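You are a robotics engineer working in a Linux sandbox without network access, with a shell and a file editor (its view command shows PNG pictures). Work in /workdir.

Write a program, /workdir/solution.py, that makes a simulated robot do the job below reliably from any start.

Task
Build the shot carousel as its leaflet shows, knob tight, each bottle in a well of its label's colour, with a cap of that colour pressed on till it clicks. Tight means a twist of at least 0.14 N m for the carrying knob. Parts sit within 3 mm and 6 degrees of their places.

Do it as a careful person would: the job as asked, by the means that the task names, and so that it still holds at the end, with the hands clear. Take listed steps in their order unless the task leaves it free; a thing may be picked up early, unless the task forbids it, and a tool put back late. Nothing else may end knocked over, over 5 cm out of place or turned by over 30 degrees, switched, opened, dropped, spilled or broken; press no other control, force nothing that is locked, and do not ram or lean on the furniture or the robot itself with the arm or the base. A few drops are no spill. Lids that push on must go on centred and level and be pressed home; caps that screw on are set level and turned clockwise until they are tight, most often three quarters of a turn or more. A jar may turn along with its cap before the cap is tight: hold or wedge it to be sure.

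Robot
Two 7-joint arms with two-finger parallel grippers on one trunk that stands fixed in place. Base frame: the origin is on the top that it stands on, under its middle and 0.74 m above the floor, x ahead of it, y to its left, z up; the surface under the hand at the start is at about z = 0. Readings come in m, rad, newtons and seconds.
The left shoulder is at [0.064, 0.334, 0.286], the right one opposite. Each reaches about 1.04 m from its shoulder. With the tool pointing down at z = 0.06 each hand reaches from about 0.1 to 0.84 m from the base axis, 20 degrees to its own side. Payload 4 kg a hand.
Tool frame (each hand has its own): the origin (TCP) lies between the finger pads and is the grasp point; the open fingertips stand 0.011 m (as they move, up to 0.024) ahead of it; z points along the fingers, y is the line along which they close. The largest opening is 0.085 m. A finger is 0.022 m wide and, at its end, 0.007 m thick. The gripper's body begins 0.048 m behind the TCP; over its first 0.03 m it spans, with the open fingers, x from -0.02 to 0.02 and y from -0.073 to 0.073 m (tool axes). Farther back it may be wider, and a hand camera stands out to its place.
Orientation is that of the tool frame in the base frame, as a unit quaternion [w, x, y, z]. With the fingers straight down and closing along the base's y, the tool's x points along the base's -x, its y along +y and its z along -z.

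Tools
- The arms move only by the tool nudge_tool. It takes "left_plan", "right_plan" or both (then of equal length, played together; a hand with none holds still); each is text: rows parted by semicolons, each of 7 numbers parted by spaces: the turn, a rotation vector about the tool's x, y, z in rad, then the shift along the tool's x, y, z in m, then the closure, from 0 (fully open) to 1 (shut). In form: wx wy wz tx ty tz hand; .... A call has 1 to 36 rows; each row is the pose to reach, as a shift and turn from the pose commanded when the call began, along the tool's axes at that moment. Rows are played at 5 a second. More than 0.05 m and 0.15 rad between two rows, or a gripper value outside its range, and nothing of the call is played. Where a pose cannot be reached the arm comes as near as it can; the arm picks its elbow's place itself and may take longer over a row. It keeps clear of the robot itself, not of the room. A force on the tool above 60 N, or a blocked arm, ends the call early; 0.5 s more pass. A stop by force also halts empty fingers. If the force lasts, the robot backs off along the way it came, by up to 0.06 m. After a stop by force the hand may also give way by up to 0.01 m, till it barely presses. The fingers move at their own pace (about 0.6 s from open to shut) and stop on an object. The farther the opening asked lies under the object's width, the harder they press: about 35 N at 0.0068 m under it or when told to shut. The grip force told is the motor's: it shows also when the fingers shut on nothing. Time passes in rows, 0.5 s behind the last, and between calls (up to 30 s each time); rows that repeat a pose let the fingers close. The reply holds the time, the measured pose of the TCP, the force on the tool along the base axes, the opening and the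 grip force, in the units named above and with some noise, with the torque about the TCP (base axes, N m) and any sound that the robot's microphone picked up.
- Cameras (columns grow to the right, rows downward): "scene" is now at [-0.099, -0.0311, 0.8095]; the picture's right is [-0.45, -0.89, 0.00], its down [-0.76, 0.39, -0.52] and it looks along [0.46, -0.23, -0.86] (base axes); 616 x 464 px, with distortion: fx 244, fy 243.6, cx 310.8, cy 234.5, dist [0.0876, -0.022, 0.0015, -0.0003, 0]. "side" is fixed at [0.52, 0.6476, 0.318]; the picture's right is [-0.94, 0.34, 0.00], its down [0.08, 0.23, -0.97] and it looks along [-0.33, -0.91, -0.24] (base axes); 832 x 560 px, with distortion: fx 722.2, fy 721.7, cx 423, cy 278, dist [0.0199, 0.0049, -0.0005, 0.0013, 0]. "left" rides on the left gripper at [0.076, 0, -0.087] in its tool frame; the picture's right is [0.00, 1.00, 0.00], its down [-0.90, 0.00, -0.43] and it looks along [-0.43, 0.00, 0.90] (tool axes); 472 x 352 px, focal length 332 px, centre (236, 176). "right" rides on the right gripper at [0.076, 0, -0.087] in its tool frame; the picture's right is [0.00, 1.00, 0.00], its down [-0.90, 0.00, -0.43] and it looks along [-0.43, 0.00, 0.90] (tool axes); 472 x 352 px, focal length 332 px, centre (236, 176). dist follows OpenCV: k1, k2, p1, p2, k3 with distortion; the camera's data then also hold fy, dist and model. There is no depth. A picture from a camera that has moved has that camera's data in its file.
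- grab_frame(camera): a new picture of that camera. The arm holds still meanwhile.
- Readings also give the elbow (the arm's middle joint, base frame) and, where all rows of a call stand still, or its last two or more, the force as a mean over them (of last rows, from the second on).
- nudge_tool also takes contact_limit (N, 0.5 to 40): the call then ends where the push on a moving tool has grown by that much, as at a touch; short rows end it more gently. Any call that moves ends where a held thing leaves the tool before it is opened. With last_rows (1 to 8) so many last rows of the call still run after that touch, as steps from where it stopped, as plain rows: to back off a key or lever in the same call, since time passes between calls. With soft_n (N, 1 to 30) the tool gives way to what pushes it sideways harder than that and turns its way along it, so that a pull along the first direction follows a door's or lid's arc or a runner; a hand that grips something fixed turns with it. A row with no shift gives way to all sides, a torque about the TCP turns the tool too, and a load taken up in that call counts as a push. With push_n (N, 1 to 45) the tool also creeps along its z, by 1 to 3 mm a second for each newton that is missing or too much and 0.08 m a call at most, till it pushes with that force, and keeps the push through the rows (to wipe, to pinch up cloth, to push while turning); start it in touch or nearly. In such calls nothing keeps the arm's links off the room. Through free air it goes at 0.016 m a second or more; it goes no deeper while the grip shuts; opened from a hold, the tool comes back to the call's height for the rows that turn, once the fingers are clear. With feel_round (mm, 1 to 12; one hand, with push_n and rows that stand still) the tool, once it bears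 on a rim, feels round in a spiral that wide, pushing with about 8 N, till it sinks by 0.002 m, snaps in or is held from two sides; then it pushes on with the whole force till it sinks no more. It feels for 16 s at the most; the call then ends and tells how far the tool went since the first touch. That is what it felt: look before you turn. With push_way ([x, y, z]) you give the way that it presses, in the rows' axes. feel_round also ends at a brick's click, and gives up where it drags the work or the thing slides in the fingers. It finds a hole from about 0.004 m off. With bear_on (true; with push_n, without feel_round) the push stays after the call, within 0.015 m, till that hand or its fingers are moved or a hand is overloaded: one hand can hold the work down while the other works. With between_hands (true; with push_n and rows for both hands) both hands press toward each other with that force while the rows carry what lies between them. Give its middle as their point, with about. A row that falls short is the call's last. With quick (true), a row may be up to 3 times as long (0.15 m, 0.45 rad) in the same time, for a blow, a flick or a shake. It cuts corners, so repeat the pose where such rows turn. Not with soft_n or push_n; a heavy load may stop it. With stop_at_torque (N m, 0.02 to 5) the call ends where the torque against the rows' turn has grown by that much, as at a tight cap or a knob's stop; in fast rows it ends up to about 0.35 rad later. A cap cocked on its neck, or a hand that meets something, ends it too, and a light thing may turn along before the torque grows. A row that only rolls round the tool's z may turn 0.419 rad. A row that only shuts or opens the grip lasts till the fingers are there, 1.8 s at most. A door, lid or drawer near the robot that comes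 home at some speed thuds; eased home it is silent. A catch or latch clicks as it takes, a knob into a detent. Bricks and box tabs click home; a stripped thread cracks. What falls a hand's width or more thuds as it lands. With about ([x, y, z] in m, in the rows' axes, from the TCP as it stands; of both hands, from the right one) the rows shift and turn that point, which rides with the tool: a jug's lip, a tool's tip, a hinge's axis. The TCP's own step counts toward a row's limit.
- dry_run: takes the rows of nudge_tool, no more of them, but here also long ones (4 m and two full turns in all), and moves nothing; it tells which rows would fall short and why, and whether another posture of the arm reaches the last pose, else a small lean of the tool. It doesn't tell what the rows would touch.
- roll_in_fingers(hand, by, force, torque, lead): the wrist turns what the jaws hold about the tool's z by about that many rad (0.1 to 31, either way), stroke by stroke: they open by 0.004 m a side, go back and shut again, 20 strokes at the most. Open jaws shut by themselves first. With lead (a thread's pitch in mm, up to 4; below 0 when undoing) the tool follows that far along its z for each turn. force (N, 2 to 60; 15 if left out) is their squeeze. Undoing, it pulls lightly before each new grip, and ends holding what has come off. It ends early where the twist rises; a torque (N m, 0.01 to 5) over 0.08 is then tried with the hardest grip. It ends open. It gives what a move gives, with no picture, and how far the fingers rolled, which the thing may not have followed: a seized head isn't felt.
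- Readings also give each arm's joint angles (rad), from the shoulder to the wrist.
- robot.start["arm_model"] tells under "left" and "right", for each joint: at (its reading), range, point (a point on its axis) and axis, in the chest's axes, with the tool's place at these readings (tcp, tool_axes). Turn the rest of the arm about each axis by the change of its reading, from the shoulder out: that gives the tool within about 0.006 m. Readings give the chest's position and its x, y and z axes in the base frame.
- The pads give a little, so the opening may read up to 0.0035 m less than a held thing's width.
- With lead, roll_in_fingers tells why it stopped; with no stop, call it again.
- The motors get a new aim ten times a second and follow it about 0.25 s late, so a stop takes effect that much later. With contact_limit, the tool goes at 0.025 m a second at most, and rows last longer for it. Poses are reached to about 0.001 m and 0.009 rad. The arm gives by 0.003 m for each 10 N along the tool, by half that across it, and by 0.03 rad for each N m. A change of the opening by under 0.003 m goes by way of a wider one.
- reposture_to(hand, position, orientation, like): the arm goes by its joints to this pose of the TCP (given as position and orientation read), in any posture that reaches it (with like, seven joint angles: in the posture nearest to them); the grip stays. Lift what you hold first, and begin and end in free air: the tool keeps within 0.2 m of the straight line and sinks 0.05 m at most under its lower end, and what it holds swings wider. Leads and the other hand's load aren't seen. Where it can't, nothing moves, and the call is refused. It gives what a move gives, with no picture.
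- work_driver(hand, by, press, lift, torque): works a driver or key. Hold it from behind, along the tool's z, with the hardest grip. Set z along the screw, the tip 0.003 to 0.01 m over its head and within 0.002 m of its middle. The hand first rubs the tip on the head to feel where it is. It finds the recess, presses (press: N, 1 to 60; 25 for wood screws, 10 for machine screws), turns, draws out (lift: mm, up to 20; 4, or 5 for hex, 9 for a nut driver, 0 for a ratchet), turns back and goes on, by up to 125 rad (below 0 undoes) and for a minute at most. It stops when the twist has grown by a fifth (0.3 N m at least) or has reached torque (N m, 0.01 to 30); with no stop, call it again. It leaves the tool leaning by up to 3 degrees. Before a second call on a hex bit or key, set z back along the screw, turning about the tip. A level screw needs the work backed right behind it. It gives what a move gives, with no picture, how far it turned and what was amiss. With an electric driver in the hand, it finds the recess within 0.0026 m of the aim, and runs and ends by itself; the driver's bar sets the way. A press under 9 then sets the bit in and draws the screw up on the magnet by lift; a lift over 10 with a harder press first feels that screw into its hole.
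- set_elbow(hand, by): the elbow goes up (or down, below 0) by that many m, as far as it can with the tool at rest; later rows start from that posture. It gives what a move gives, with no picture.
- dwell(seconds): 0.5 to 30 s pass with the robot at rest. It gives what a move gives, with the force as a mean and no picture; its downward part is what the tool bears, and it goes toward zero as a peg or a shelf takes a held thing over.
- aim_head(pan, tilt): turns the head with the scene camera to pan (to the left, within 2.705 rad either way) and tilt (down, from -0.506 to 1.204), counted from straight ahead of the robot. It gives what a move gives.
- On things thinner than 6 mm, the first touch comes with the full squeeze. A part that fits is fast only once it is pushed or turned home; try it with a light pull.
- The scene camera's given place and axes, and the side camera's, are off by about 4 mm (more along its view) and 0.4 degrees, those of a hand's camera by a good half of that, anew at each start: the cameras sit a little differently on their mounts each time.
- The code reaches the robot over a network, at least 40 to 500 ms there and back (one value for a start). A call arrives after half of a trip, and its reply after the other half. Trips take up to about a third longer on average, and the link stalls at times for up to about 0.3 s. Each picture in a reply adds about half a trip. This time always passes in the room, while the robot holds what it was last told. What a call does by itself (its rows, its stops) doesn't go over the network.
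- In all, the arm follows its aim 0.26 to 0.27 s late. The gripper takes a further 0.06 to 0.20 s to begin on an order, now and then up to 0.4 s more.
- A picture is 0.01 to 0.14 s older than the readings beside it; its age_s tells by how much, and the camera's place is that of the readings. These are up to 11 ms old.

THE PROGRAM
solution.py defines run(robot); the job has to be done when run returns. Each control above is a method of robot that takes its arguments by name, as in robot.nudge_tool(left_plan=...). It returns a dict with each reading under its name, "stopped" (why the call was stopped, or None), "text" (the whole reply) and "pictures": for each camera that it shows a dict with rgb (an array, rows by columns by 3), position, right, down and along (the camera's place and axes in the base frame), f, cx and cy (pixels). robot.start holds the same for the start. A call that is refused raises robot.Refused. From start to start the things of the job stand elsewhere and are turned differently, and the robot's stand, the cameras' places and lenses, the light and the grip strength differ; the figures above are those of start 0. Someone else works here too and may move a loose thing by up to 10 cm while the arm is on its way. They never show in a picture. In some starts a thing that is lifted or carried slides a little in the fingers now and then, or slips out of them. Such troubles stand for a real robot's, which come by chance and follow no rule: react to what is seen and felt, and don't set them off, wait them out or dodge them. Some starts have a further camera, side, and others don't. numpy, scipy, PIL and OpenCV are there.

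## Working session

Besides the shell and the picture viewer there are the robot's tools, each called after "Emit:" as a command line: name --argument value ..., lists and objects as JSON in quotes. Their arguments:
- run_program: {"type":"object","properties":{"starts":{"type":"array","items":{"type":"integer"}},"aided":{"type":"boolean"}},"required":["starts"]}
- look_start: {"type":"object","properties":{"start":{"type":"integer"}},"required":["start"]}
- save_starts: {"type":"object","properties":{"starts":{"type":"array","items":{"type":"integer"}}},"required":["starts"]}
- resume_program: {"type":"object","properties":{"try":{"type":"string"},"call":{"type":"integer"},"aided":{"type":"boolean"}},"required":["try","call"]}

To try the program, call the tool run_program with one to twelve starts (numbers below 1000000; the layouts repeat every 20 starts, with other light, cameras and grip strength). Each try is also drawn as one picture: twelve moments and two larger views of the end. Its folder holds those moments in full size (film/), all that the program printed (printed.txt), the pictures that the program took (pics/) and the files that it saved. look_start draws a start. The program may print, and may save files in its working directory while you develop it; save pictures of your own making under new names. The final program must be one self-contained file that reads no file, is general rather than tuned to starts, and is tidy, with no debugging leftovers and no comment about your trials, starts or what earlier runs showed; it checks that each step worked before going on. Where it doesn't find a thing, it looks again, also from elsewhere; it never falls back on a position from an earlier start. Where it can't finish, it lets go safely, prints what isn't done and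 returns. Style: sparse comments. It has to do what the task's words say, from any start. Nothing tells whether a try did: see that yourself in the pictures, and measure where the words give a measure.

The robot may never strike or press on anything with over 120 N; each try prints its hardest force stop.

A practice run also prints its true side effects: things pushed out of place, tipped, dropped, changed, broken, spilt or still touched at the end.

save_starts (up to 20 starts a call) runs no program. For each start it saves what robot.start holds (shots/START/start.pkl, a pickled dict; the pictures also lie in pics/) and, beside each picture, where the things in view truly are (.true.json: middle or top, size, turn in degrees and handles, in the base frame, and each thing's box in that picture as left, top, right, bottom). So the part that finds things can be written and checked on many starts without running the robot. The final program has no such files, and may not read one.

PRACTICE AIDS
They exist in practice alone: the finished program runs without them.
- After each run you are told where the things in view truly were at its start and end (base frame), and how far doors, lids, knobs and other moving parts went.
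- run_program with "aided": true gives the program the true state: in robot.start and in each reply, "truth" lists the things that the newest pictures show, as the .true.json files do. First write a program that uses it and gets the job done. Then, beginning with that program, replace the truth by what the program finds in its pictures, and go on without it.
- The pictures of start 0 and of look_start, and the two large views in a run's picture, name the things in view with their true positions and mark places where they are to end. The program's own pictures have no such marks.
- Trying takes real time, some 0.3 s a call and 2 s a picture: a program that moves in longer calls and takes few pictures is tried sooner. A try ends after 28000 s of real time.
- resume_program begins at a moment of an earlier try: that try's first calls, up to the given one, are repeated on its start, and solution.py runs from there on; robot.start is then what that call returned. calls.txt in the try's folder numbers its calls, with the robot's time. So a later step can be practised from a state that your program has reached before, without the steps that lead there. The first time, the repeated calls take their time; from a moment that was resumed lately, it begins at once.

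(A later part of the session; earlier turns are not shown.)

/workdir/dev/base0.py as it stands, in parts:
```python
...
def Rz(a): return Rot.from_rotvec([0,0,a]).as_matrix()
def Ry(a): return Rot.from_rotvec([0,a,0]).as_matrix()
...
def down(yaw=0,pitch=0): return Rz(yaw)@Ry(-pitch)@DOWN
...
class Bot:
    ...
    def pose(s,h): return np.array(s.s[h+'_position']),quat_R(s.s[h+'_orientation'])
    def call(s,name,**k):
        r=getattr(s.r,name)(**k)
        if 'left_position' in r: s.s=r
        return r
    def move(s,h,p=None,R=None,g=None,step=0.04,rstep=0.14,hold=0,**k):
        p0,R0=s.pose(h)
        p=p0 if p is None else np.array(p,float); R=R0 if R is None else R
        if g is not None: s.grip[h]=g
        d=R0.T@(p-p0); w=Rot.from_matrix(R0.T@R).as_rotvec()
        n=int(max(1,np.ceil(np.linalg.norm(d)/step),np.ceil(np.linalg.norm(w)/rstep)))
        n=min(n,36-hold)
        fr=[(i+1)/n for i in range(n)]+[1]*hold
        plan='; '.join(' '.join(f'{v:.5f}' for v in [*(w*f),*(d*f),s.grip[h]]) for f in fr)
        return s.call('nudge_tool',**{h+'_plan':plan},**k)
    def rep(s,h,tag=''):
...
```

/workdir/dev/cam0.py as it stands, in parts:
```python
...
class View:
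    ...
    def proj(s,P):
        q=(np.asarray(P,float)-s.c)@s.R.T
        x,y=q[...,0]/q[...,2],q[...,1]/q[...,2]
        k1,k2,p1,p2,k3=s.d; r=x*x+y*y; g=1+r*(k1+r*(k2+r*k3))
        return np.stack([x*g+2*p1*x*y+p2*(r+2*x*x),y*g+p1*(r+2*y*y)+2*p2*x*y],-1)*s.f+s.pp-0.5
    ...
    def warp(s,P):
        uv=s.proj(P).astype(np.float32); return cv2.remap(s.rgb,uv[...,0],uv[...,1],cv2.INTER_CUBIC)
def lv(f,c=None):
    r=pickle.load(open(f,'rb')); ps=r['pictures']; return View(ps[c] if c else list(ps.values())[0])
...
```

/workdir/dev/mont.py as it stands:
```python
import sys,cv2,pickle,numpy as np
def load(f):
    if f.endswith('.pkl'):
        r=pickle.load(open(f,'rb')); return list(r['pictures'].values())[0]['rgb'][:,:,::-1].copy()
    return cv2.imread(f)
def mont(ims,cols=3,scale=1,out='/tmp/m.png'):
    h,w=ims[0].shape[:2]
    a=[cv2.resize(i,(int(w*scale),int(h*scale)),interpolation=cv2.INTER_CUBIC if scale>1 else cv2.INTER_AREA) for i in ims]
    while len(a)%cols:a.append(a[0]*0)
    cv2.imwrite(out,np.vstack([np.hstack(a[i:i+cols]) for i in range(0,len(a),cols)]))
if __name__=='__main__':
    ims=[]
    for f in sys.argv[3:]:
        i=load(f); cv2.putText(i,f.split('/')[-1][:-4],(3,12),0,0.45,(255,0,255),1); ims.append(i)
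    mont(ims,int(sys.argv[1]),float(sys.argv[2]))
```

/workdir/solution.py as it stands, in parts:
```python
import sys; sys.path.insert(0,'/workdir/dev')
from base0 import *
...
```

```bash
cd /workdir; cat > /tmp/s.py <<'E'
import sys; sys.path.insert(0,'/workdir/dev')
from cam0 import *
from mont import mont
ims=[]
k=330
xs=np.arange(1.1,-0.25,-1/k); ys=np.arange(0.75,-1.0,-1/k)
for s in [0,4,9,15,16,19]:
    v=lv(f'shots/{s}/start.pkl','scene')
    P=np.stack([*np.meshgrid(xs,ys,indexing='ij'),np.zeros((len(xs),len(ys)))],-1)
    im=v.warp(P)[:,:,::-1].copy()
    for x in np.arange(-0.2,1.1,0.1):
        for y in np.arange(-0.9,0.75,0.1): cv2.circle(im,(int((0.75-y)*k),int((1.1-x)*k)),1,(255,0,0) if abs(x)>.01 and abs(y)>.01 else (0,0,255),-1)
    cv2.putText(im,str(s),(5,20),0,0.7,(255,0,255),2)
    ims.append(im)
mont(ims,3)
E
python3 /tmp/s.py
```

```text
(no output)
```

View /tmp/m.png

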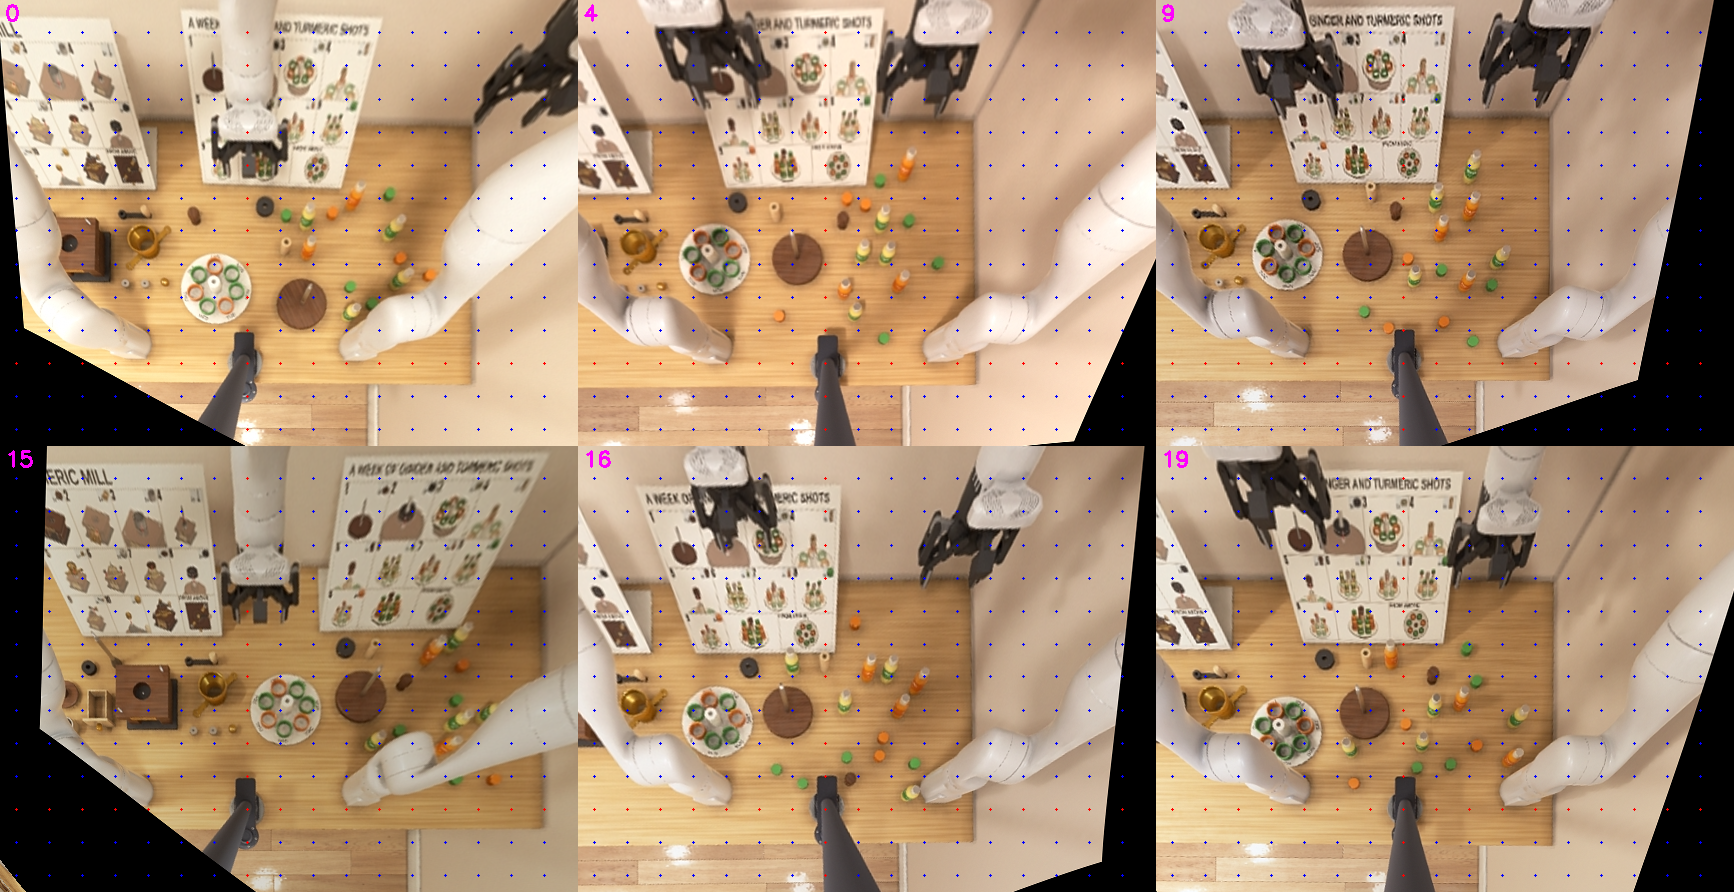

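```bash
cd /workdir
cat > solution.py <<'E'
import sys; sys.path.insert(0,'/workdir/dev')
from base0 import *
def run(robot):
    b=Bot(robot)
    A=np.array
    def info(h,tag):
        S=A([0.06,0.33 if h=='left' else -0.33,0.2859]); p,R=b.pose(h); W=p-0.3095*R[:,2]; E=A(b.s[h+'_elbow'])
        d=W-S; n=A([-d[1],d[0],0]); n/=np.linalg.norm(n)
        print(tag,b.s['t'],p.round(3),'side %.3f'%((E-S)@n),E.round(2),np.round(b.s[h+'_joint angles'],2).tolist(),b.s['stopped'])
    def like(h,p,yaw,pitch=0):
        S=A([0.06,0.33 if h=='left' else -0.33,0.2859]); d=A(p)+[0,0,.3095]-S
        phi=np.arctan2(d[1],d[0]); r=np.hypot(*d[:2]); D=np.linalg.norm(d); a,c=.4208,.3143
        q4=np.arccos((D*D-a*a-c*c)/(2*a*c)); q2=np.arctan2(r,d[2])-np.arctan2(c*np.sin(q4),a+c*np.cos(q4))
        q7=(phi-yaw)%(2*np.pi)-np.pi; sg=1 if h=='left' else -1
        return [-sg*phi,q2,0,q4,0,np.pi-q2-q4,sg*q7]
    def rp(h,p,yaw):
        q=Rot.from_matrix(down(yaw)).as_quat(); t=time.time()
        L=like(h,p,yaw)
        try: b.call('reposture_to',hand=h,position=list(map(float,p)),orientation=[float(q[3]),*map(float,q[:3])],like=list(map(float,L)))
        except robot.Refused as e: print('refused',e)
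        info(h,'rp %.1f %s'%(time.time()-t,np.round(L,2).tolist()))
    h='left'; info(h,'L0')
    b.move(h,[0.35,0.2,0.35],down(1.5)); info(h,'L1')
    b.move(h,[0.3,0.55,0.35],down(3)); info(h,'L2')
    h='right'; info(h,'R0')
    b.call('set_elbow',hand=h,by=0.1); info(h,'elbow')
    rp(h,[0.35,-0.55,0.3],-1.57)
    for yaw in (-2.5,-3.5,-4.5,-5.5,-6.3,-4.5,-2.5,-1.57):
        b.move(h,[0.35,-0.55,0.3],down(yaw)); info(h,f'yaw {yaw}')
    for i in range(2):
        b.move(h,hold=10); info(h,'still')
    for p in [(0.35,-0.55,0.2),(0.35,-0.55,0.3),(0.35,-0.1,0.3),(0.2,0.0,0.3),(0.5,-0.3,0.3),(0.35,-0.55,0.3)]:
        b.move(h,p,down(-1.57)); info(h,'mv')
    b.call('set_elbow',hand=h,by=0.1); info(h,'elbow')
    rp(h,[0.35,-0.55,0.3],-3.5)
    for p in [(0.35,-0.55,0.2),(0.35,-0.55,0.3),(0.35,-0.1,0.3),(0.2,0.0,0.3),(0.5,-0.3,0.3),(0.35,-0.55,0.3)]:
        b.move(h,p,down(-3.5)); info(h,'mv')
    rp(h,[0.3,0.0,0.3],0)
    rp(h,[0.3,-0.6,0.25],-2)
E
```

```text
(no output)
```

Emit:
run_program --starts '[15]' --aided true

```text
start 15: the program ran to its end; ended at 95 s after 30 calls; force stops 0; side effects: none; picture: runs/008_start15/film.png
truly, at the start (base frame, m): carousel foot middle [0.34, -0.34, 0.075], turned -90.0 degrees; bearing ring middle [0.49, -0.296, 0.006], turned -109.0 degrees; day turntable middle [0.305, -0.116, 0.027], turned 8.0 degrees; ginger shot bottle middle [0.255, -0.61, 0.042], turned 85.0 degrees; turmeric shot bottle middle [0.457, -0.538, 0.042], turned 79.0 degrees; ginger shot bottle middle [0.493, -0.609, 0.042], turned -122.0 degrees; turmeric shot bottle middle [0.117, -0.482, 0.042], turned 122.0 degrees; ginger shot bottle middle [0.198, -0.371, 0.042], turned 69.0 degrees; turmeric shot bottle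 middle [0.183, -0.579, 0.042], turned 60.0 degrees; ginger shot bottle middle [0.279, -0.706, 0.042], turned 175.0 degrees; column sleeve middle [0.473, -0.369, 0.025], turned 29.0 degrees; green shot cap middle [0.239, -0.455, 0.009], turned -145.0 degrees; orange shot cap middle [0.433, -0.644, 0.009], turned -81.0 degrees; green shot cap middle [0.329, -0.626, 0.009], turned -44.0 degrees; orange shot cap middle [0.175, -0.498, 0.009], turned -171.0 degrees; green shot cap middle [0.092, -0.623, 0.009], turned -12.0 degrees
truly, at the end (base frame, m): carousel foot middle [0.34, -0.34, 0.075], turned -90.0 degrees; bearing ring middle [0.49, -0.296, 0.006], turned -109.0 degrees; day turntable middle [0.305, -0.116, 0.027], turned 8.0 degrees; ginger shot bottle middle [0.255, -0.61, 0.042], turned 85.0 degrees; turmeric shot bottle middle [0.457, -0.538, 0.042], turned 79.0 degrees; ginger shot bottle middle [0.493, -0.609, 0.042], turned -122.0 degrees; turmeric shot bottle middle [0.117, -0.482, 0.042], turned 122.0 degrees; ginger shot bottle middle [0.198, -0.371, 0.042], turned 69.0 degrees; turmeric shot bottle middle [0.183, -0.579, 0.042], turned 60.0 degrees; ginger shot bottle middle [0.279, -0.706, 0.042], turned 175.0 degrees; column sleeve middle [0.473, -0.369, 0.025], turned 29.0 degrees; green shot cap middle [0.239, -0.455, 0.009], turned -145.0 degrees; orange shot cap middle [0.433, -0.644, 0.009], turned -81.0 degrees; green shot cap middle [0.329, -0.626, 0.009], turned -44.0 degrees; orange shot cap middle [0.175, -0.498, 0.009], turned -171.0 degrees; green shot cap middle [0.092, -0.623, 0.009], turned -12.0 degrees
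aw -4.5 33.2 [ 0.35 -0.55  0.3 ] side 0.014 [ 0.12 -0.36  0.7 ] [-0.4, 0.15, 0.3, 1.72, -0.05, 1.28, -0.65] None
yaw -2.5 37.1 [ 0.349 -0.55   0.3  ] side -0.000 [ 0.11 -0.37  0.7 ] [-0.56, 0.14, 0.1, 1.72, -0.01, 1.27, 1.31] None
yaw -1.57 39.3 [ 0.349 -0.55   0.3  ] side -0.004 [ 0.11 -0.37  0.7 ] [-0.64, 0.15, 0.02, 1.72, -0.0, 1.27, 2.23] None
still 42.2 [ 0.349 -0.55   0.3  ] side -0.004 [ 0.11 -0.37  0.7 ] [-0.64, 0.15, 0.02, 1.72, -0.0, 1.27, 2.23] None
still 45.2 [ 0.349 -0.55   0.3  ] side -0.004 [ 0.11 -0.37  0.7 ] [-0.64, 0.15, 0.02, 1.72, -0.0, 1.27, 2.23] None
mv 46.5 [ 0.35  -0.55   0.201] side -0.006 [ 0.14 -0.4   0.69] [-0.64, 0.26, 0.01, 1.93, -0.0, 0.96, 2.23] None
mv 47.9 [ 0.35  -0.549  0.298] side -0.007 [ 0.11 -0.37  0.7 ] [-0.64, 0.15, 0.01, 1.73, -0.0, 1.26, 2.22] None
mv 51.8 [ 0.351 -0.102  0.302] side -0.046 [ 0.15 -0.32  0.7 ] [0.19, 0.21, -0.58, 1.68, 0.12, 1.29, 0.78] None
mv 53.6 [0.198 0.002 0.301] side -0.050 [ 0.13 -0.29  0.7 ] [0.57, 0.2, -0.73, 1.71, 0.14, 1.28, 0.24] None
mv 56.8 [ 0.5   -0.303  0.299] side -0.045 [ 0.2  -0.37  0.68] [-0.22, 0.36, -0.4, 1.48, 0.14, 1.33, 1.39] None
mv 59.9 [ 0.353 -0.548  0.302] side -0.017 [ 0.1  -0.38  0.7 ] [-0.8, 0.16, -0.19, 1.7, 0.03, 1.28, 2.18] None
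elbow 61.0 [ 0.353 -0.548  0.302] side -0.017 [ 0.1  -0.38  0.7 ] [-0.8, 0.16, -0.19, 1.7, 0.03, 1.28, 2.18] None
rp 5.9 [-0.65, 0.15, 0.0, 1.72, 0.0, 1.27, 0.29] 68.1 [ 0.35 -0.55  0.3 ] side -0.003 [ 0.11 -0.37  0.7 ] [-0.62, 0.15, 0.04, 1.71, -0.01, 1.28, 0.31] None
mv 69.5 [ 0.349 -0.549  0.2  ] side -0.006 [ 0.14 -0.4   0.69] [-0.67, 0.26, -0.02, 1.93, 0.01, 0.95, 0.28] None
mv 70.9 [ 0.351 -0.55   0.301] side -0.006 [ 0.11 -0.37  0.7 ] [-0.66, 0.14, -0.01, 1.72, -0.0, 1.26, 0.29] None
mv 74.2 [ 0.35  -0.101  0.3  ] side -0.047 [ 0.15 -0.32  0.7 ] [0.17, 0.21, -0.6, 1.68, 0.12, 1.29, -1.15] None
mv 76.1 [ 0.2   -0.003  0.3  ] side -0.053 [ 0.13 -0.3   0.7 ] [0.52, 0.2, -0.78, 1.72, 0.15, 1.28, -1.68] None
mv 79.8 [ 0.499 -0.298  0.299] side -0.052 [ 0.2  -0.37  0.68] [-0.22, 0.36, -0.42, 1.48, 0.15, 1.34, -0.56] None
mv 82.3 [ 0.348 -0.549  0.298] side -0.016 [ 0.1  -0.38  0.7 ] [-0.81, 0.16, -0.17, 1.72, 0.02, 1.27, 0.27] None
rp 5.9 [0.94, 0.25, 0.0, 1.59, 0.0, 1.3, 2.2] 89.7 [0.301 0.    0.3  ] side -0.007 [ 0.13 -0.25  0.69] [0.9, 0.26, -0.04, 1.58, 0.01, 1.31, 2.19] None
rp 4.7 [-0.84, 0.19, 0.0, 1.84, 0.0, 1.11, 1.99] 95.0 [ 0.3  -0.6   0.25] side -0.000 [ 0.11 -0.39  0.7 ] [-0.82, 0.19, 0.04, 1.84, -0.01, 1.11, 2.0] None
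```

```bash
cd /workdir/runs/008*; cut -c1-400 printed.txt | head -17
```

```text
L0 0.0 [ 0.374 -0.041  0.257] side 0.012 [0.19 0.19 0.66] [0.83, 0.46, -0.06, 1.42, 0.03, 1.26, 2.25] None
L1 2.9 [0.35 0.2  0.35] side 0.006 [0.07 0.33 0.71] [0.64, 0.01, 0.23, 1.71, -0.0, 1.42, 1.23] None
L2 6.0 [0.3  0.55 0.35] side -0.004 [0.07 0.34 0.7 ] [0.08, 0.02, 0.86, 1.71, -0.02, 1.42, 0.93] None
R0 6.0 [ 0.065 -0.802  0.263] side 0.031 [ 0.09 -0.5   0.67] [-1.34, 0.43, 0.33, 1.47, -0.14, 1.27, -1.45] None
elbow 7.1 [ 0.064 -0.802  0.263] side 0.031 [ 0.09 -0.5   0.67] [-1.34, 0.43, 0.33, 1.47, -0.14, 1.27, -1.45] None
rp 9.1 [-0.65, 0.15, 0.0, 1.72, 0.0, 1.27, 2.22] 18.6 [ 0.35 -0.55  0.3 ] side -0.008 [ 0.11 -0.38  0.7 ] [-0.67, 0.15, -0.02, 1.71, 0.0, 1.27, 2.22] None
yaw -2.5 20.8 [ 0.35  -0.549  0.3  ] side -0.003 [ 0.11 -0.37  0.7 ] [-0.58, 0.15, 0.08, 1.72, -0.01, 1.27, 1.3] None
yaw -3.5 23.2 [ 0.35  -0.551  0.3  ] side 0.004 [ 0.11 -0.37  0.7 ] [-0.5, 0.15, 0.18, 1.72, -0.03, 1.28, 0.34] None
yaw -4.5 25.5 [ 0.35 -0.55  0.3 ] side 0.007 [ 0.12 -0.36  0.7 ] [-0.41, 0.15, 0.29, 1.73, -0.05, 1.27, -0.65] None
yaw -5.5 27.9 [ 0.349 -0.55   0.3  ] side 0.015 [ 0.12 -0.36  0.7 ] [-0.31, 0.14, 0.39, 1.73, -0.05, 1.27, -1.64] None
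yaw -6.3 29.8 [ 0.351 -0.551  0.3  ] side 0.022 [ 0.13 -0.35  0.7 ] [-0.24, 0.16, 0.49, 1.73, -0.08, 1.28, -2.41] None
yaw -4.5 33.2 [ 0.35 -0.55  0.3 ] side 0.014 [ 0.12 -0.36  0.7 ] [-0.4, 0.15, 0.3, 1.72, -0.05, 1.28, -0.65] None
yaw -2.5 37.1 [ 0.349 -0.55   0.3  ] side -0.000 [ 0.11 -0.37  0.7 ] [-0.56, 0.14, 0.1, 1.72, -0.01, 1.27, 1.31] None
yaw -1.57 39.3 [ 0.349 -0.55   0.3  ] side -0.004 [ 0.11 -0.37  0.7 ] [-0.64, 0.15, 0.02, 1.72, -0.0, 1.27, 2.23] None
still 42.2 [ 0.349 -0.55   0.3  ] side -0.004 [ 0.11 -0.37  0.7 ] [-0.64, 0.15, 0.02, 1.72, -0.0, 1.27, 2.23] None
still 45.2 [ 0.349 -0.55   0.3  ] side -0.004 [ 0.11 -0.37  0.7 ] [-0.64, 0.15, 0.02, 1.72, -0.0, 1.27, 2.23] None
mv 46.5 [ 0.35  -0.55   0.201] side -0.006 [ 0.14 -0.4   0.69] [-0.64, 0.26, 0.01, 1.93, -0.0, 0.96, 2.23] None
```

```bash
cd /workdir
cat > /tmp/s.py <<'E'
import sys; sys.path.insert(0,'/workdir/dev')
from cam0 import *
from mont import mont
from scipy.spatial.transform import Rotation as Rot
ims=[]
for s,h in [(0,'right'),(3,'right'),(5,'right'),(7,'right')]:
    d=pickle.load(open(f'shots/{s}/start.pkl','rb'))
    q=d[h+'_orientation'];Rt=Rot.from_quat([*q[1:],q[0]]).as_matrix();v=View(d['pictures'][h]); p=np.array(d[h+'_position'])
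    k=4
    im=cv2.resize(v.rgb[:,:,::-1],None,fx=k,fy=k,interpolation=cv2.INTER_CUBIC)
    for sg in (-1,1):
        for x in (-.011,.011):
            for y in (0,.007):
                for z in np.arange(.0108,-.03,-.005):
                    uv=v.proj(p+Rt@[x,sg*(.04265+y),z]); cv2.circle(im,tuple(((uv+.5)*k).astype(int)),2,(0,0,255),-1)
    ims.append(im[210*k:])
mont(ims,1,0.7)
E
python3 /tmp/s.py
```

```text
(no output)
```

View /tmp/m.png

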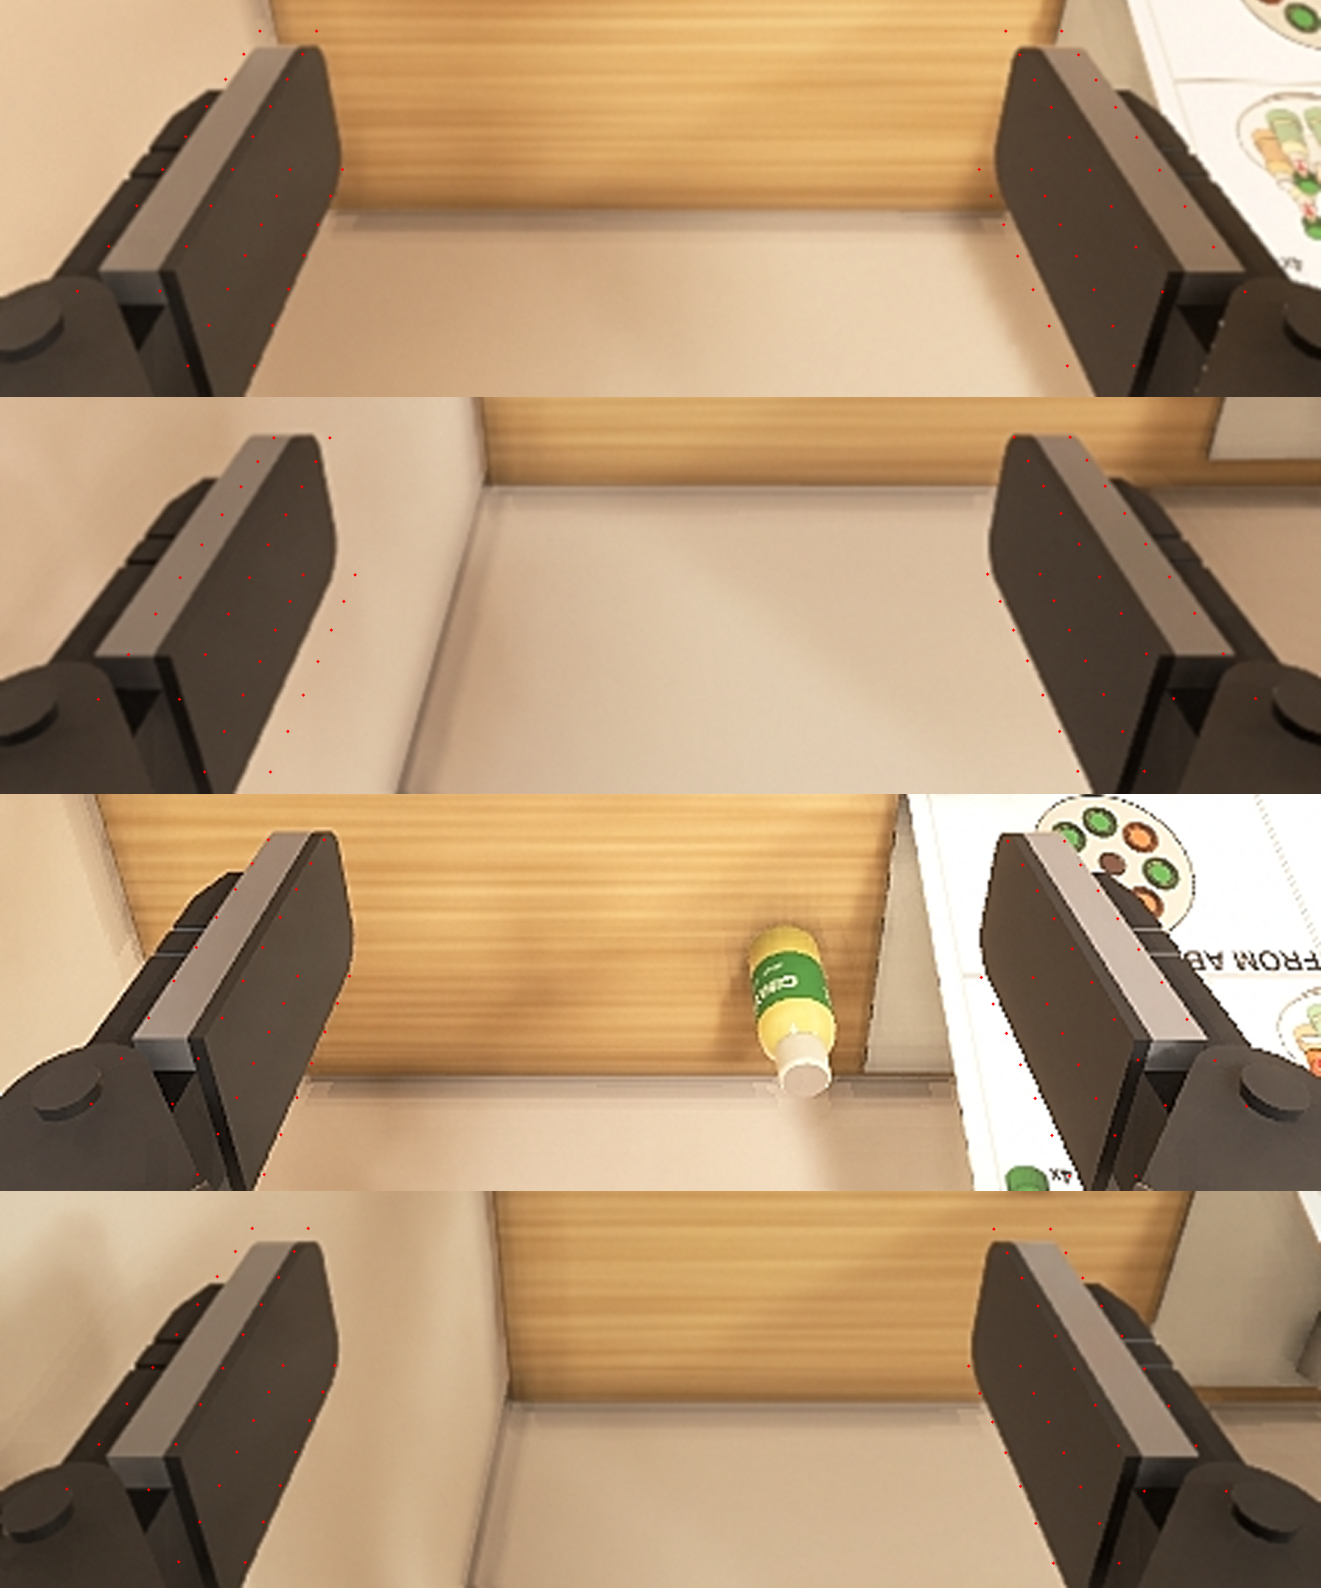

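```bash
cd /workdir; mkdir -p src; cat > src/a_head.py <<'E'
"""Builds the shot carousel: ring, turntable, sleeve, knob, bottles, then caps."""
from collections import namedtuple
from dataclasses import dataclass, field

import cv2
import numpy as np
from scipy import ndimage
from scipy.spatial.transform import Rotation

HANDS = ("left", "right")
UP = np.array([0.0, 0.0, 1.0])
TAU = 2 * np.pi
MM = 0.001

OPEN = 0.0853
PALM = 0.048
CAMERA_AT = np.array([0.076, 0.0, -0.087])
UPPER_ARM, FOREARM, WRIST_TO_TCP = 0.4208, 0.3143, 0.3095


class Trouble(Exception):
    """A step did not work; the message says why."""


def norm(v):
    return np.linalg.norm(v, axis=-1)


def unit(v):
    return v / np.maximum(norm(v), 1e-12)[..., None]


def wrap(angle):
    return (angle + np.pi) % TAU - np.pi


def turn(rotvec):
    return Rotation.from_rotvec(rotvec).as_matrix()


def turn_z(angle):
    return turn(np.multiply.outer(angle, UP))


def turn_y(angle):
    return turn(np.multiply.outer(angle, [0.0, 1.0, 0.0]))


def tool_axes(yaw, pitch):
    """Fingers down, camera facing yaw; pitch swings the fingers the way that the camera faces."""
    return turn_z(yaw) @ turn_y(np.pi - np.asarray(pitch))


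def at_height(point, z):
    return np.array([point[0], point[1], z])


def tip_reach(width):
    """How far the fingertips stand ahead of the TCP at this opening."""
    return np.interp(width, [0, 0.017, 0.034, 0.051, 0.068, OPEN], [0.024, 0.0244, 0.0232, 0.021, 0.0168, 0.0108])


class Pose(namedtuple("Pose", "p yaw pitch")):
    @property
    def axes(self):
        return tool_axes(self.yaw, self.pitch)

    def shifted(self, by):
        return Pose(self.p + by, self.yaw, self.pitch)


E
cat > src/d_space.py <<'E'
# ---------------------------------------------------------------- reach and clearance

def hand_spheres(width):
    """Spheres (x, y, z, r) in the tool frame that cover fingers, gripper, camera and wrist."""
    tip, half = tip_reach(width), width / 2
    s = []
    for side in (-1, 1):
        for back in np.arange(0.004, 0.04, 0.007):
            s += [(x, side * (half + 0.004), tip - back, 0.004) for x in (-0.0075, 0, 0.0075)]
        s += [(0, side * (half + 0.008), tip - back, 0.006) for back in (0.017, 0.025, 0.033)]
        for x in (-0.007, 0.007):
            s += [(x, side * (half + out), tip - back, 0.009)
                  for out, back in ((0.009, 0.045), (0.017, 0.049), (0.023, 0.055), (0.025, 0.066))]
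    span = 0.053 + 0.1 * width
    s += [(x, y, z, 0.012) for x in (-0.009, 0.009) for y in np.linspace(-span, span, 9) for z in (-0.06, -0.082)]
    s += [(-0.046, y, z, 0.016) for y in (-0.02, 0, 0.02) for z in (-0.102, -0.127)]
    s += [(0.082, y, -0.1, 0.022) for y in (-0.01, 0.01)] + [(0.052, 0, -0.117, 0.012)]
    s += [(0.055, y, -0.165, 0.022) for y in (-0.027, 0, 0.027)]
    s += [(0, 0, z, 0.042) for z in (-0.112, -0.14, -0.17, -0.2, -0.235)]
    s += [(0, 0, -0.275, 0.05), (0, 0, -WRIST_TO_TCP, 0.055)]
    return np.array(s)


def sphere_chain(a, b, count, radius):
    return np.c_[np.linspace(a, b, count), np.full(count, radius)]


def cylinder_distance(points, cylinders):
    """Distance to the nearest of the upright cylinders (x, y, r, bottom, top)."""
    c = np.asarray(cylinders, float).reshape(-1, 5)
    out = np.hypot(points[..., 0, None] - c[:, 0], points[..., 1, None] - c[:, 1]) - c[:, 2]
    over = np.maximum(points[..., 2, None] - c[:, 4], c[:, 3] - points[..., 2, None])
    gap = np.hypot(np.maximum(out, 0), np.maximum(over, 0)) + np.minimum(np.maximum(out, over), 0)
    return gap.min(axis=-1, initial=1.0)


@dataclass
class Room:
    """The corner that the table stands in, and the leaflets that lean on the back wall."""
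    right: float
    back: float
    leaflet_front: float
    leaflet_right: float

    def distance(self, points):
        x, y, z = np.moveaxis(points, -1, 0)
        leaflet = np.maximum.reduce([(self.leaflet_front - x) * 0.82 + z * 0.57, self.leaflet_right - y, z - 0.3])
        return np.minimum.reduce([y - self.right - 0.008, self.back - x - 0.012, leaflet - 0.005])


class Space:
    """Tells which tool poses an arm reaches with its elbow up, and how much room they leave."""

    def __init__(self, start):
        chest = np.array(start["chest position"])
        self.shoulder = {}
        for hand in HANDS:
            point = start["arm_model"][hand]["point"]
            self.shoulder[hand] = chest + at_height(point[0], point[1][2])
        self.stands = [(0.01, 0, 0.05, 0, 0.09)] + [(x, 0, 0.038, 0.08, 0.125) for x in (0.036, 0, -0.04, -0.08)]
        for x, y, _ in self.shoulder.values():
            self.stands += [(x, y, 0.048, 0, 0.22), (x, y, 0.068, 0.22, 0.35)]
        self.pole = np.vstack([sphere_chain((-0.02, 0, 0.12), (-0.15, 0, 0.78), 22, 0.025), [-0.11, -0.02, 0.83, 0.08]])
        self.room = None

    def posture(self, hand, p, axes):
        """Joint angles, elbows, wrists and a mask of what is reachable, for arrays of poses."""
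        shoulder = self.shoulder[hand]
        wrist = p - WRIST_TO_TCP * axes[:, :, 2]
        d = wrist - shoulder
        azimuth = np.arctan2(d[:, 1], d[:, 0])
        bend = np.arccos(np.clip((norm(d) ** 2 - UPPER_ARM ** 2 - FOREARM ** 2) / (2 * UPPER_ARM * FOREARM), -1, 1))
        lean = np.arctan2(norm(d[:, :2]), d[:, 2]) - np.arctan2(FOREARM * np.sin(bend), UPPER_ARM + FOREARM * np.cos(bend))
        elbow = shoulder + UPPER_ARM * (turn_z(azimuth) @ turn_y(lean))[:, :, 2]
        local = np.swapaxes(turn_z(azimuth) @ turn_y(lean + bend), 1, 2) @ axes
        swivel = np.arctan2(local[:, 1, 2], local[:, 0, 2])
        nod = np.arccos(np.clip(local[:, 2, 2], -1, 1))
        roll = np.arctan2(-local[:, 2, 1], local[:, 2, 0])
        sign = 1 if hand == "left" else -1
        joints = np.c_[-sign * azimuth, lean, 0 * lean, bend, sign * swivel, nod, sign * roll]
        ok = ((bend > 0.4) & (bend < 2.46) & (nod > 0.25) & (nod < 1.98) & (abs(roll) < 2.8)
              & (abs(swivel) < 1.75) & (abs(azimuth) < 2.2) & (norm(d[:, :2]) > 0.17))
        return joints, elbow, wrist, ok

    def clearance(self, hand, poses, spheres, things, other_arm):
        """Least gap round the arm at each pose, or -1 where it is out of reach."""
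        p = np.array([q.p for q in poses])
        axes = tool_axes([q.yaw for q in poses], [q.pitch for q in poses])
        _, elbow, wrist, ok = self.posture(hand, p, axes)
        result = np.full(len(p), -1.0)
        balls = np.vstack([self.pole, other_arm])
        for i in np.flatnonzero(ok):
            arm = np.vstack([np.c_[p[i] + spheres[:, :3] @ axes[i].T, spheres[:, 3]],
                             sphere_chain(wrist[i], elbow[i], 6, 0.055), [*elbow[i], 0.07]])
            at, radius = arm[:, :3], arm[:, 3]
            near = balls[norm(balls[:, None, :3] - at[::6]).min(axis=1) < 0.25]
            to_balls = (norm(at[:, None] - near[:, :3]) - near[:, 3]).min(axis=1, initial=1.0)
            to_table = np.where(radius > 0.0115, at[:, 2] - 0.003, 1.0)
            gaps = [self.room.distance(at), cylinder_distance(at, self.stands) - 0.006, to_balls - 0.015,
                    cylinder_distance(at, things) - 0.002, to_table]
            result[i] = (np.minimum.reduce(gaps) - radius).min()
        return result

    def sweep(self, hand, a, b):
        """Poses from a to b that keep the wrist off the shoulder and the roll within its range."""
        shoulder = self.shoulder[hand]
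        ends = np.array([q.p - WRIST_TO_TCP * q.axes[:, 2] - shoulder for q in (a, b)])[:, :2]
        azimuths = np.arctan2(ends[:, 1], ends[:, 0])
        rolls = (np.array([a.yaw, b.yaw]) - azimuths) % TAU
        count = int(max(norm(b.p - a.p) / 0.025, abs(np.diff(rolls + azimuths)[0]) / 0.2, abs(b.pitch - a.pitch) / 0.08)) + 2
        line = np.linspace(*ends, count)
        line = unit(line) * np.maximum(norm(line), min(0.29, *norm(ends)))[:, None]
        yaws = np.arctan2(line[:, 1], line[:, 0]) + np.linspace(*rolls, count)
        pitches = np.linspace(a.pitch, b.pitch, count)
        xy = shoulder[:2] + line + WRIST_TO_TCP * tool_axes(yaws, pitches)[:, :2, 2]
        return [Pose(*q) for q in zip(np.c_[xy, np.linspace(a.p[2], b.p[2], count)], yaws, pitches)]


E
cat > src/e_arms.py <<'E'
# ---------------------------------------------------------------- motion

def eased(length):
    """Fractions of a way that is so many full-speed rows long, with a soft start and end."""
    count = 1
    while True:
        i = np.arange(count)
        speed = np.minimum.reduce([np.ones(count), 0.35 * (i + 1), 0.2 + 0.35 * i[::-1]])
        if speed.sum() >= length:
            return np.cumsum(speed) / speed.sum()
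        count += 1


def timed(poses, step):
    """Rows (position, axes) along the poses."""
    p = np.array([q.p for q in poses])
    angles = np.c_[np.unwrap([q.yaw for q in poses]), [q.pitch for q in poses]]
    along = np.r_[0, np.cumsum(np.maximum(norm(np.diff(p, axis=0)) / step, norm(np.diff(angles, axis=0)) / 0.135) + 1e-9)]
    rows = np.array([np.interp(eased(along[-1]) * along[-1], along, v) for v in np.c_[p, angles].T]).T
    return [(row[:3], tool_axes(*row[3:])) for row in rows]


class Arms:
    """Sends poses in the base frame to the robot and keeps its newest readings."""

    def __init__(self, robot):
        self.robot = robot
        self.reading = robot.start
        self.aim = {hand: self.frame(hand) for hand in HANDS}
        self.closure = {hand: 0.0 for hand in HANDS}
        self.heard = ""

    def frame(self, hand):
        w, x, y, z = self.reading[hand + "_orientation"]
        return np.array(self.reading[hand + "_position"]), Rotation.from_quat([x, y, z, w]).as_matrix()

    def pose(self, hand):
        p, axes = self.aim[hand]
        return Pose(p, np.arctan2(-axes[0, 1], axes[1, 1]), np.arctan2(-axes[2, 0], -axes[2, 2]))

    def width(self, hand):
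        return self.reading[hand + "_width"]

    def force(self, hand):
        return np.array(self.reading[hand + "_force"])

    def call(self, control, **arguments):
        self.reading = getattr(self.robot, control)(**arguments)
        self.heard += " " + str(self.reading.get("heard") or "")
        return self.reading["stopped"]

    def plan(self, hand, rows):
        p, axes = self.aim[hand]
        numbers = [[*Rotation.from_matrix(axes.T @ r).as_rotvec(), *(q - p) @ axes, self.closure[hand]] for q, r in rows]
        return {hand + "_plan": "; ".join(" ".join(f"{v:.5f}" for v in row) for row in numbers)}

    def play(self, hand, rows, **options):
        """Plays the rows; returns why they ended early, or None."""
        for first in range(0, len(rows), 36):
            chunk = rows[first:first + 36]
            stopped = self.call("nudge_tool", **self.plan(hand, chunk), **options)
            p, axes = self.frame(hand)
            strayed = norm(p - chunk[-1][0]) > 0.005 or np.linalg.norm(axes - chunk[-1][1]) > 0.03
            self.aim[hand] = (p, axes) if stopped or strayed or "push_n" in options else chunk[-1]
            if stopped:
                return stopped
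        return None

    def follow(self, hand, legs, step=0.045, **options):
        return self.play(hand, [row for leg in legs for row in timed(leg, step)], **options)

    def move(self, hand, pose, step=0.035, **options):
        return self.follow(hand, [[self.pose(hand), pose]], step, **options)

    def settle(self, hand, pose, within=0.6 * MM):
        """Goes to a nearby pose and trims what the joints' friction leaves over."""
        trim = np.zeros(3)
        for attempt in range(5):
            error = self.frame(hand)[0] - pose.p
            aimed = self.pose(hand)
            if norm(error * [1, 1, 0.5]) < within and abs(wrap(aimed.yaw - pose.yaw)) + abs(aimed.pitch - pose.pitch) < 0.005:
                return
            if attempt or norm(aimed.p - pose.p) < 0.3 * MM:
                trim -= np.clip(0.6 * error, -1.5 * MM, 1.5 * MM)
            self.move(hand, pose.shifted(trim), step=0.02)

    def grip(self, hand, width):
        self.closure[hand] = float(np.clip(1 - width / OPEN, 0, 1))
        self.play(hand, [self.aim[hand]])

    def would_reach(self, hand, legs):
        poses = [q for leg in legs for q in leg[1:-1:3] + [leg[-1]]]
        poses = [poses[i] for i in np.unique(np.linspace(0, len(poses) - 1, 36).round().astype(int))]
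        return "would fall short" not in self.robot.dry_run(**self.plan(hand, [(q.p, q.axes) for q in poses]))["text"]

    def reposture(self, hand, pose, joints):
        x, y, z, w = Rotation.from_matrix(pose.axes).as_quat().tolist()
        try:
            self.call("reposture_to", hand=hand, position=pose.p.tolist(), orientation=[w, x, y, z], like=joints.tolist())
        except self.robot.Refused:
            return False
        self.aim[hand] = self.frame(hand)
        return True


E
cat > /tmp/s.py <<'E'
import sys; sys.path.insert(0,'/workdir/dev')
from cam0 import *
from mont import mont
from scipy import ndimage
ims=[]
st=0.004
xs=np.arange(-0.1,1.0,st); ys=np.arange(-1.3,0.8,st)
for s in range(20):
    v=lv(f'shots/{s}/start.pkl','scene')
    P=np.stack([*np.meshgrid(xs,ys,indexing='ij'),np.zeros((len(xs),len(ys)))],-1)
    im=v.warp(P).astype(float)+8
    b=np.log(im[...,1]/im[...,2]); a=np.log(im[...,0]/im[...,1])
    m=(P[...,0]>0.05)&(P[...,0]<0.45)&(abs(P[...,1])<0.3)
    print(s,np.median(a[m]).round(2),np.median(b[m]).round(2),end=' | ')
    if s in (0,3,4,7,15,16,17,18): ims.append(cv2.applyColorMap(np.clip(b/np.median(b[m])*170,0,255).astype(np.uint8)[::-1,::-1],cv2.COLORMAP_JET))
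mont(ims,4,0.8)
for s in range(20):
    d=pickle.load(open(f'shots/{s}/start.pkl','rb')); print(s,d['right_elbow'],end=' ')
E
python3 /tmp/s.py
```

```text
0 0.23 0.44 | 1 0.28 0.45 | 2 0.27 0.46 | 3 0.3 0.41 | 4 0.29 0.42 | 5 0.25 0.41 | 6 0.3 0.47 | 7 0.27 0.42 | 8 0.28 0.45 | 9 0.28 0.41 | 10 0.23 0.46 | 11 0.29 0.45 | 12 0.25 0.4 | 13 0.25 0.42 | 14 0.26 0.43 | 15 0.25 0.47 | 16 0.26 0.42 | 17 0.2 0.36 | 18 0.19 0.36 | 19 0.28 0.44 | 0 [0.1735, -0.315, 0.6917] 1 [0.2393, -0.0796, 0.574] 2 [0.2118, -0.2557, 0.6725] 3 [0.2502, -0.2396, 0.6498] 4 [0.1923, -0.3518, 0.6867] 5 [0.1728, -0.4209, 0.6802] 6 [0.1198, -0.0887, 0.6259] 7 [0.2042, -0.3309, 0.6803] 8 [0.1638, -0.4244, 0.6826] 9 [0.1634, -0.3649, 0.6924] 10 [0.1485, -0.4234, 0.6841] 11 [0.163, -0.422, 0.6831] 12 [0.2081, -0.2408, 0.6691] 13 [0.195, -0.2725, 0.6824] 14 [0.2313, -0.2029, 0.6486] 15 [0.0924, -0.5021, 0.6694] 16 [0.1223, -0.354, 0.6988] 17 [0.2589, -0.271, 0.6501] 18 [0.2349, -0.3863, 0.6642] 19 [0.21, -0.3378, 0.6779] 
```

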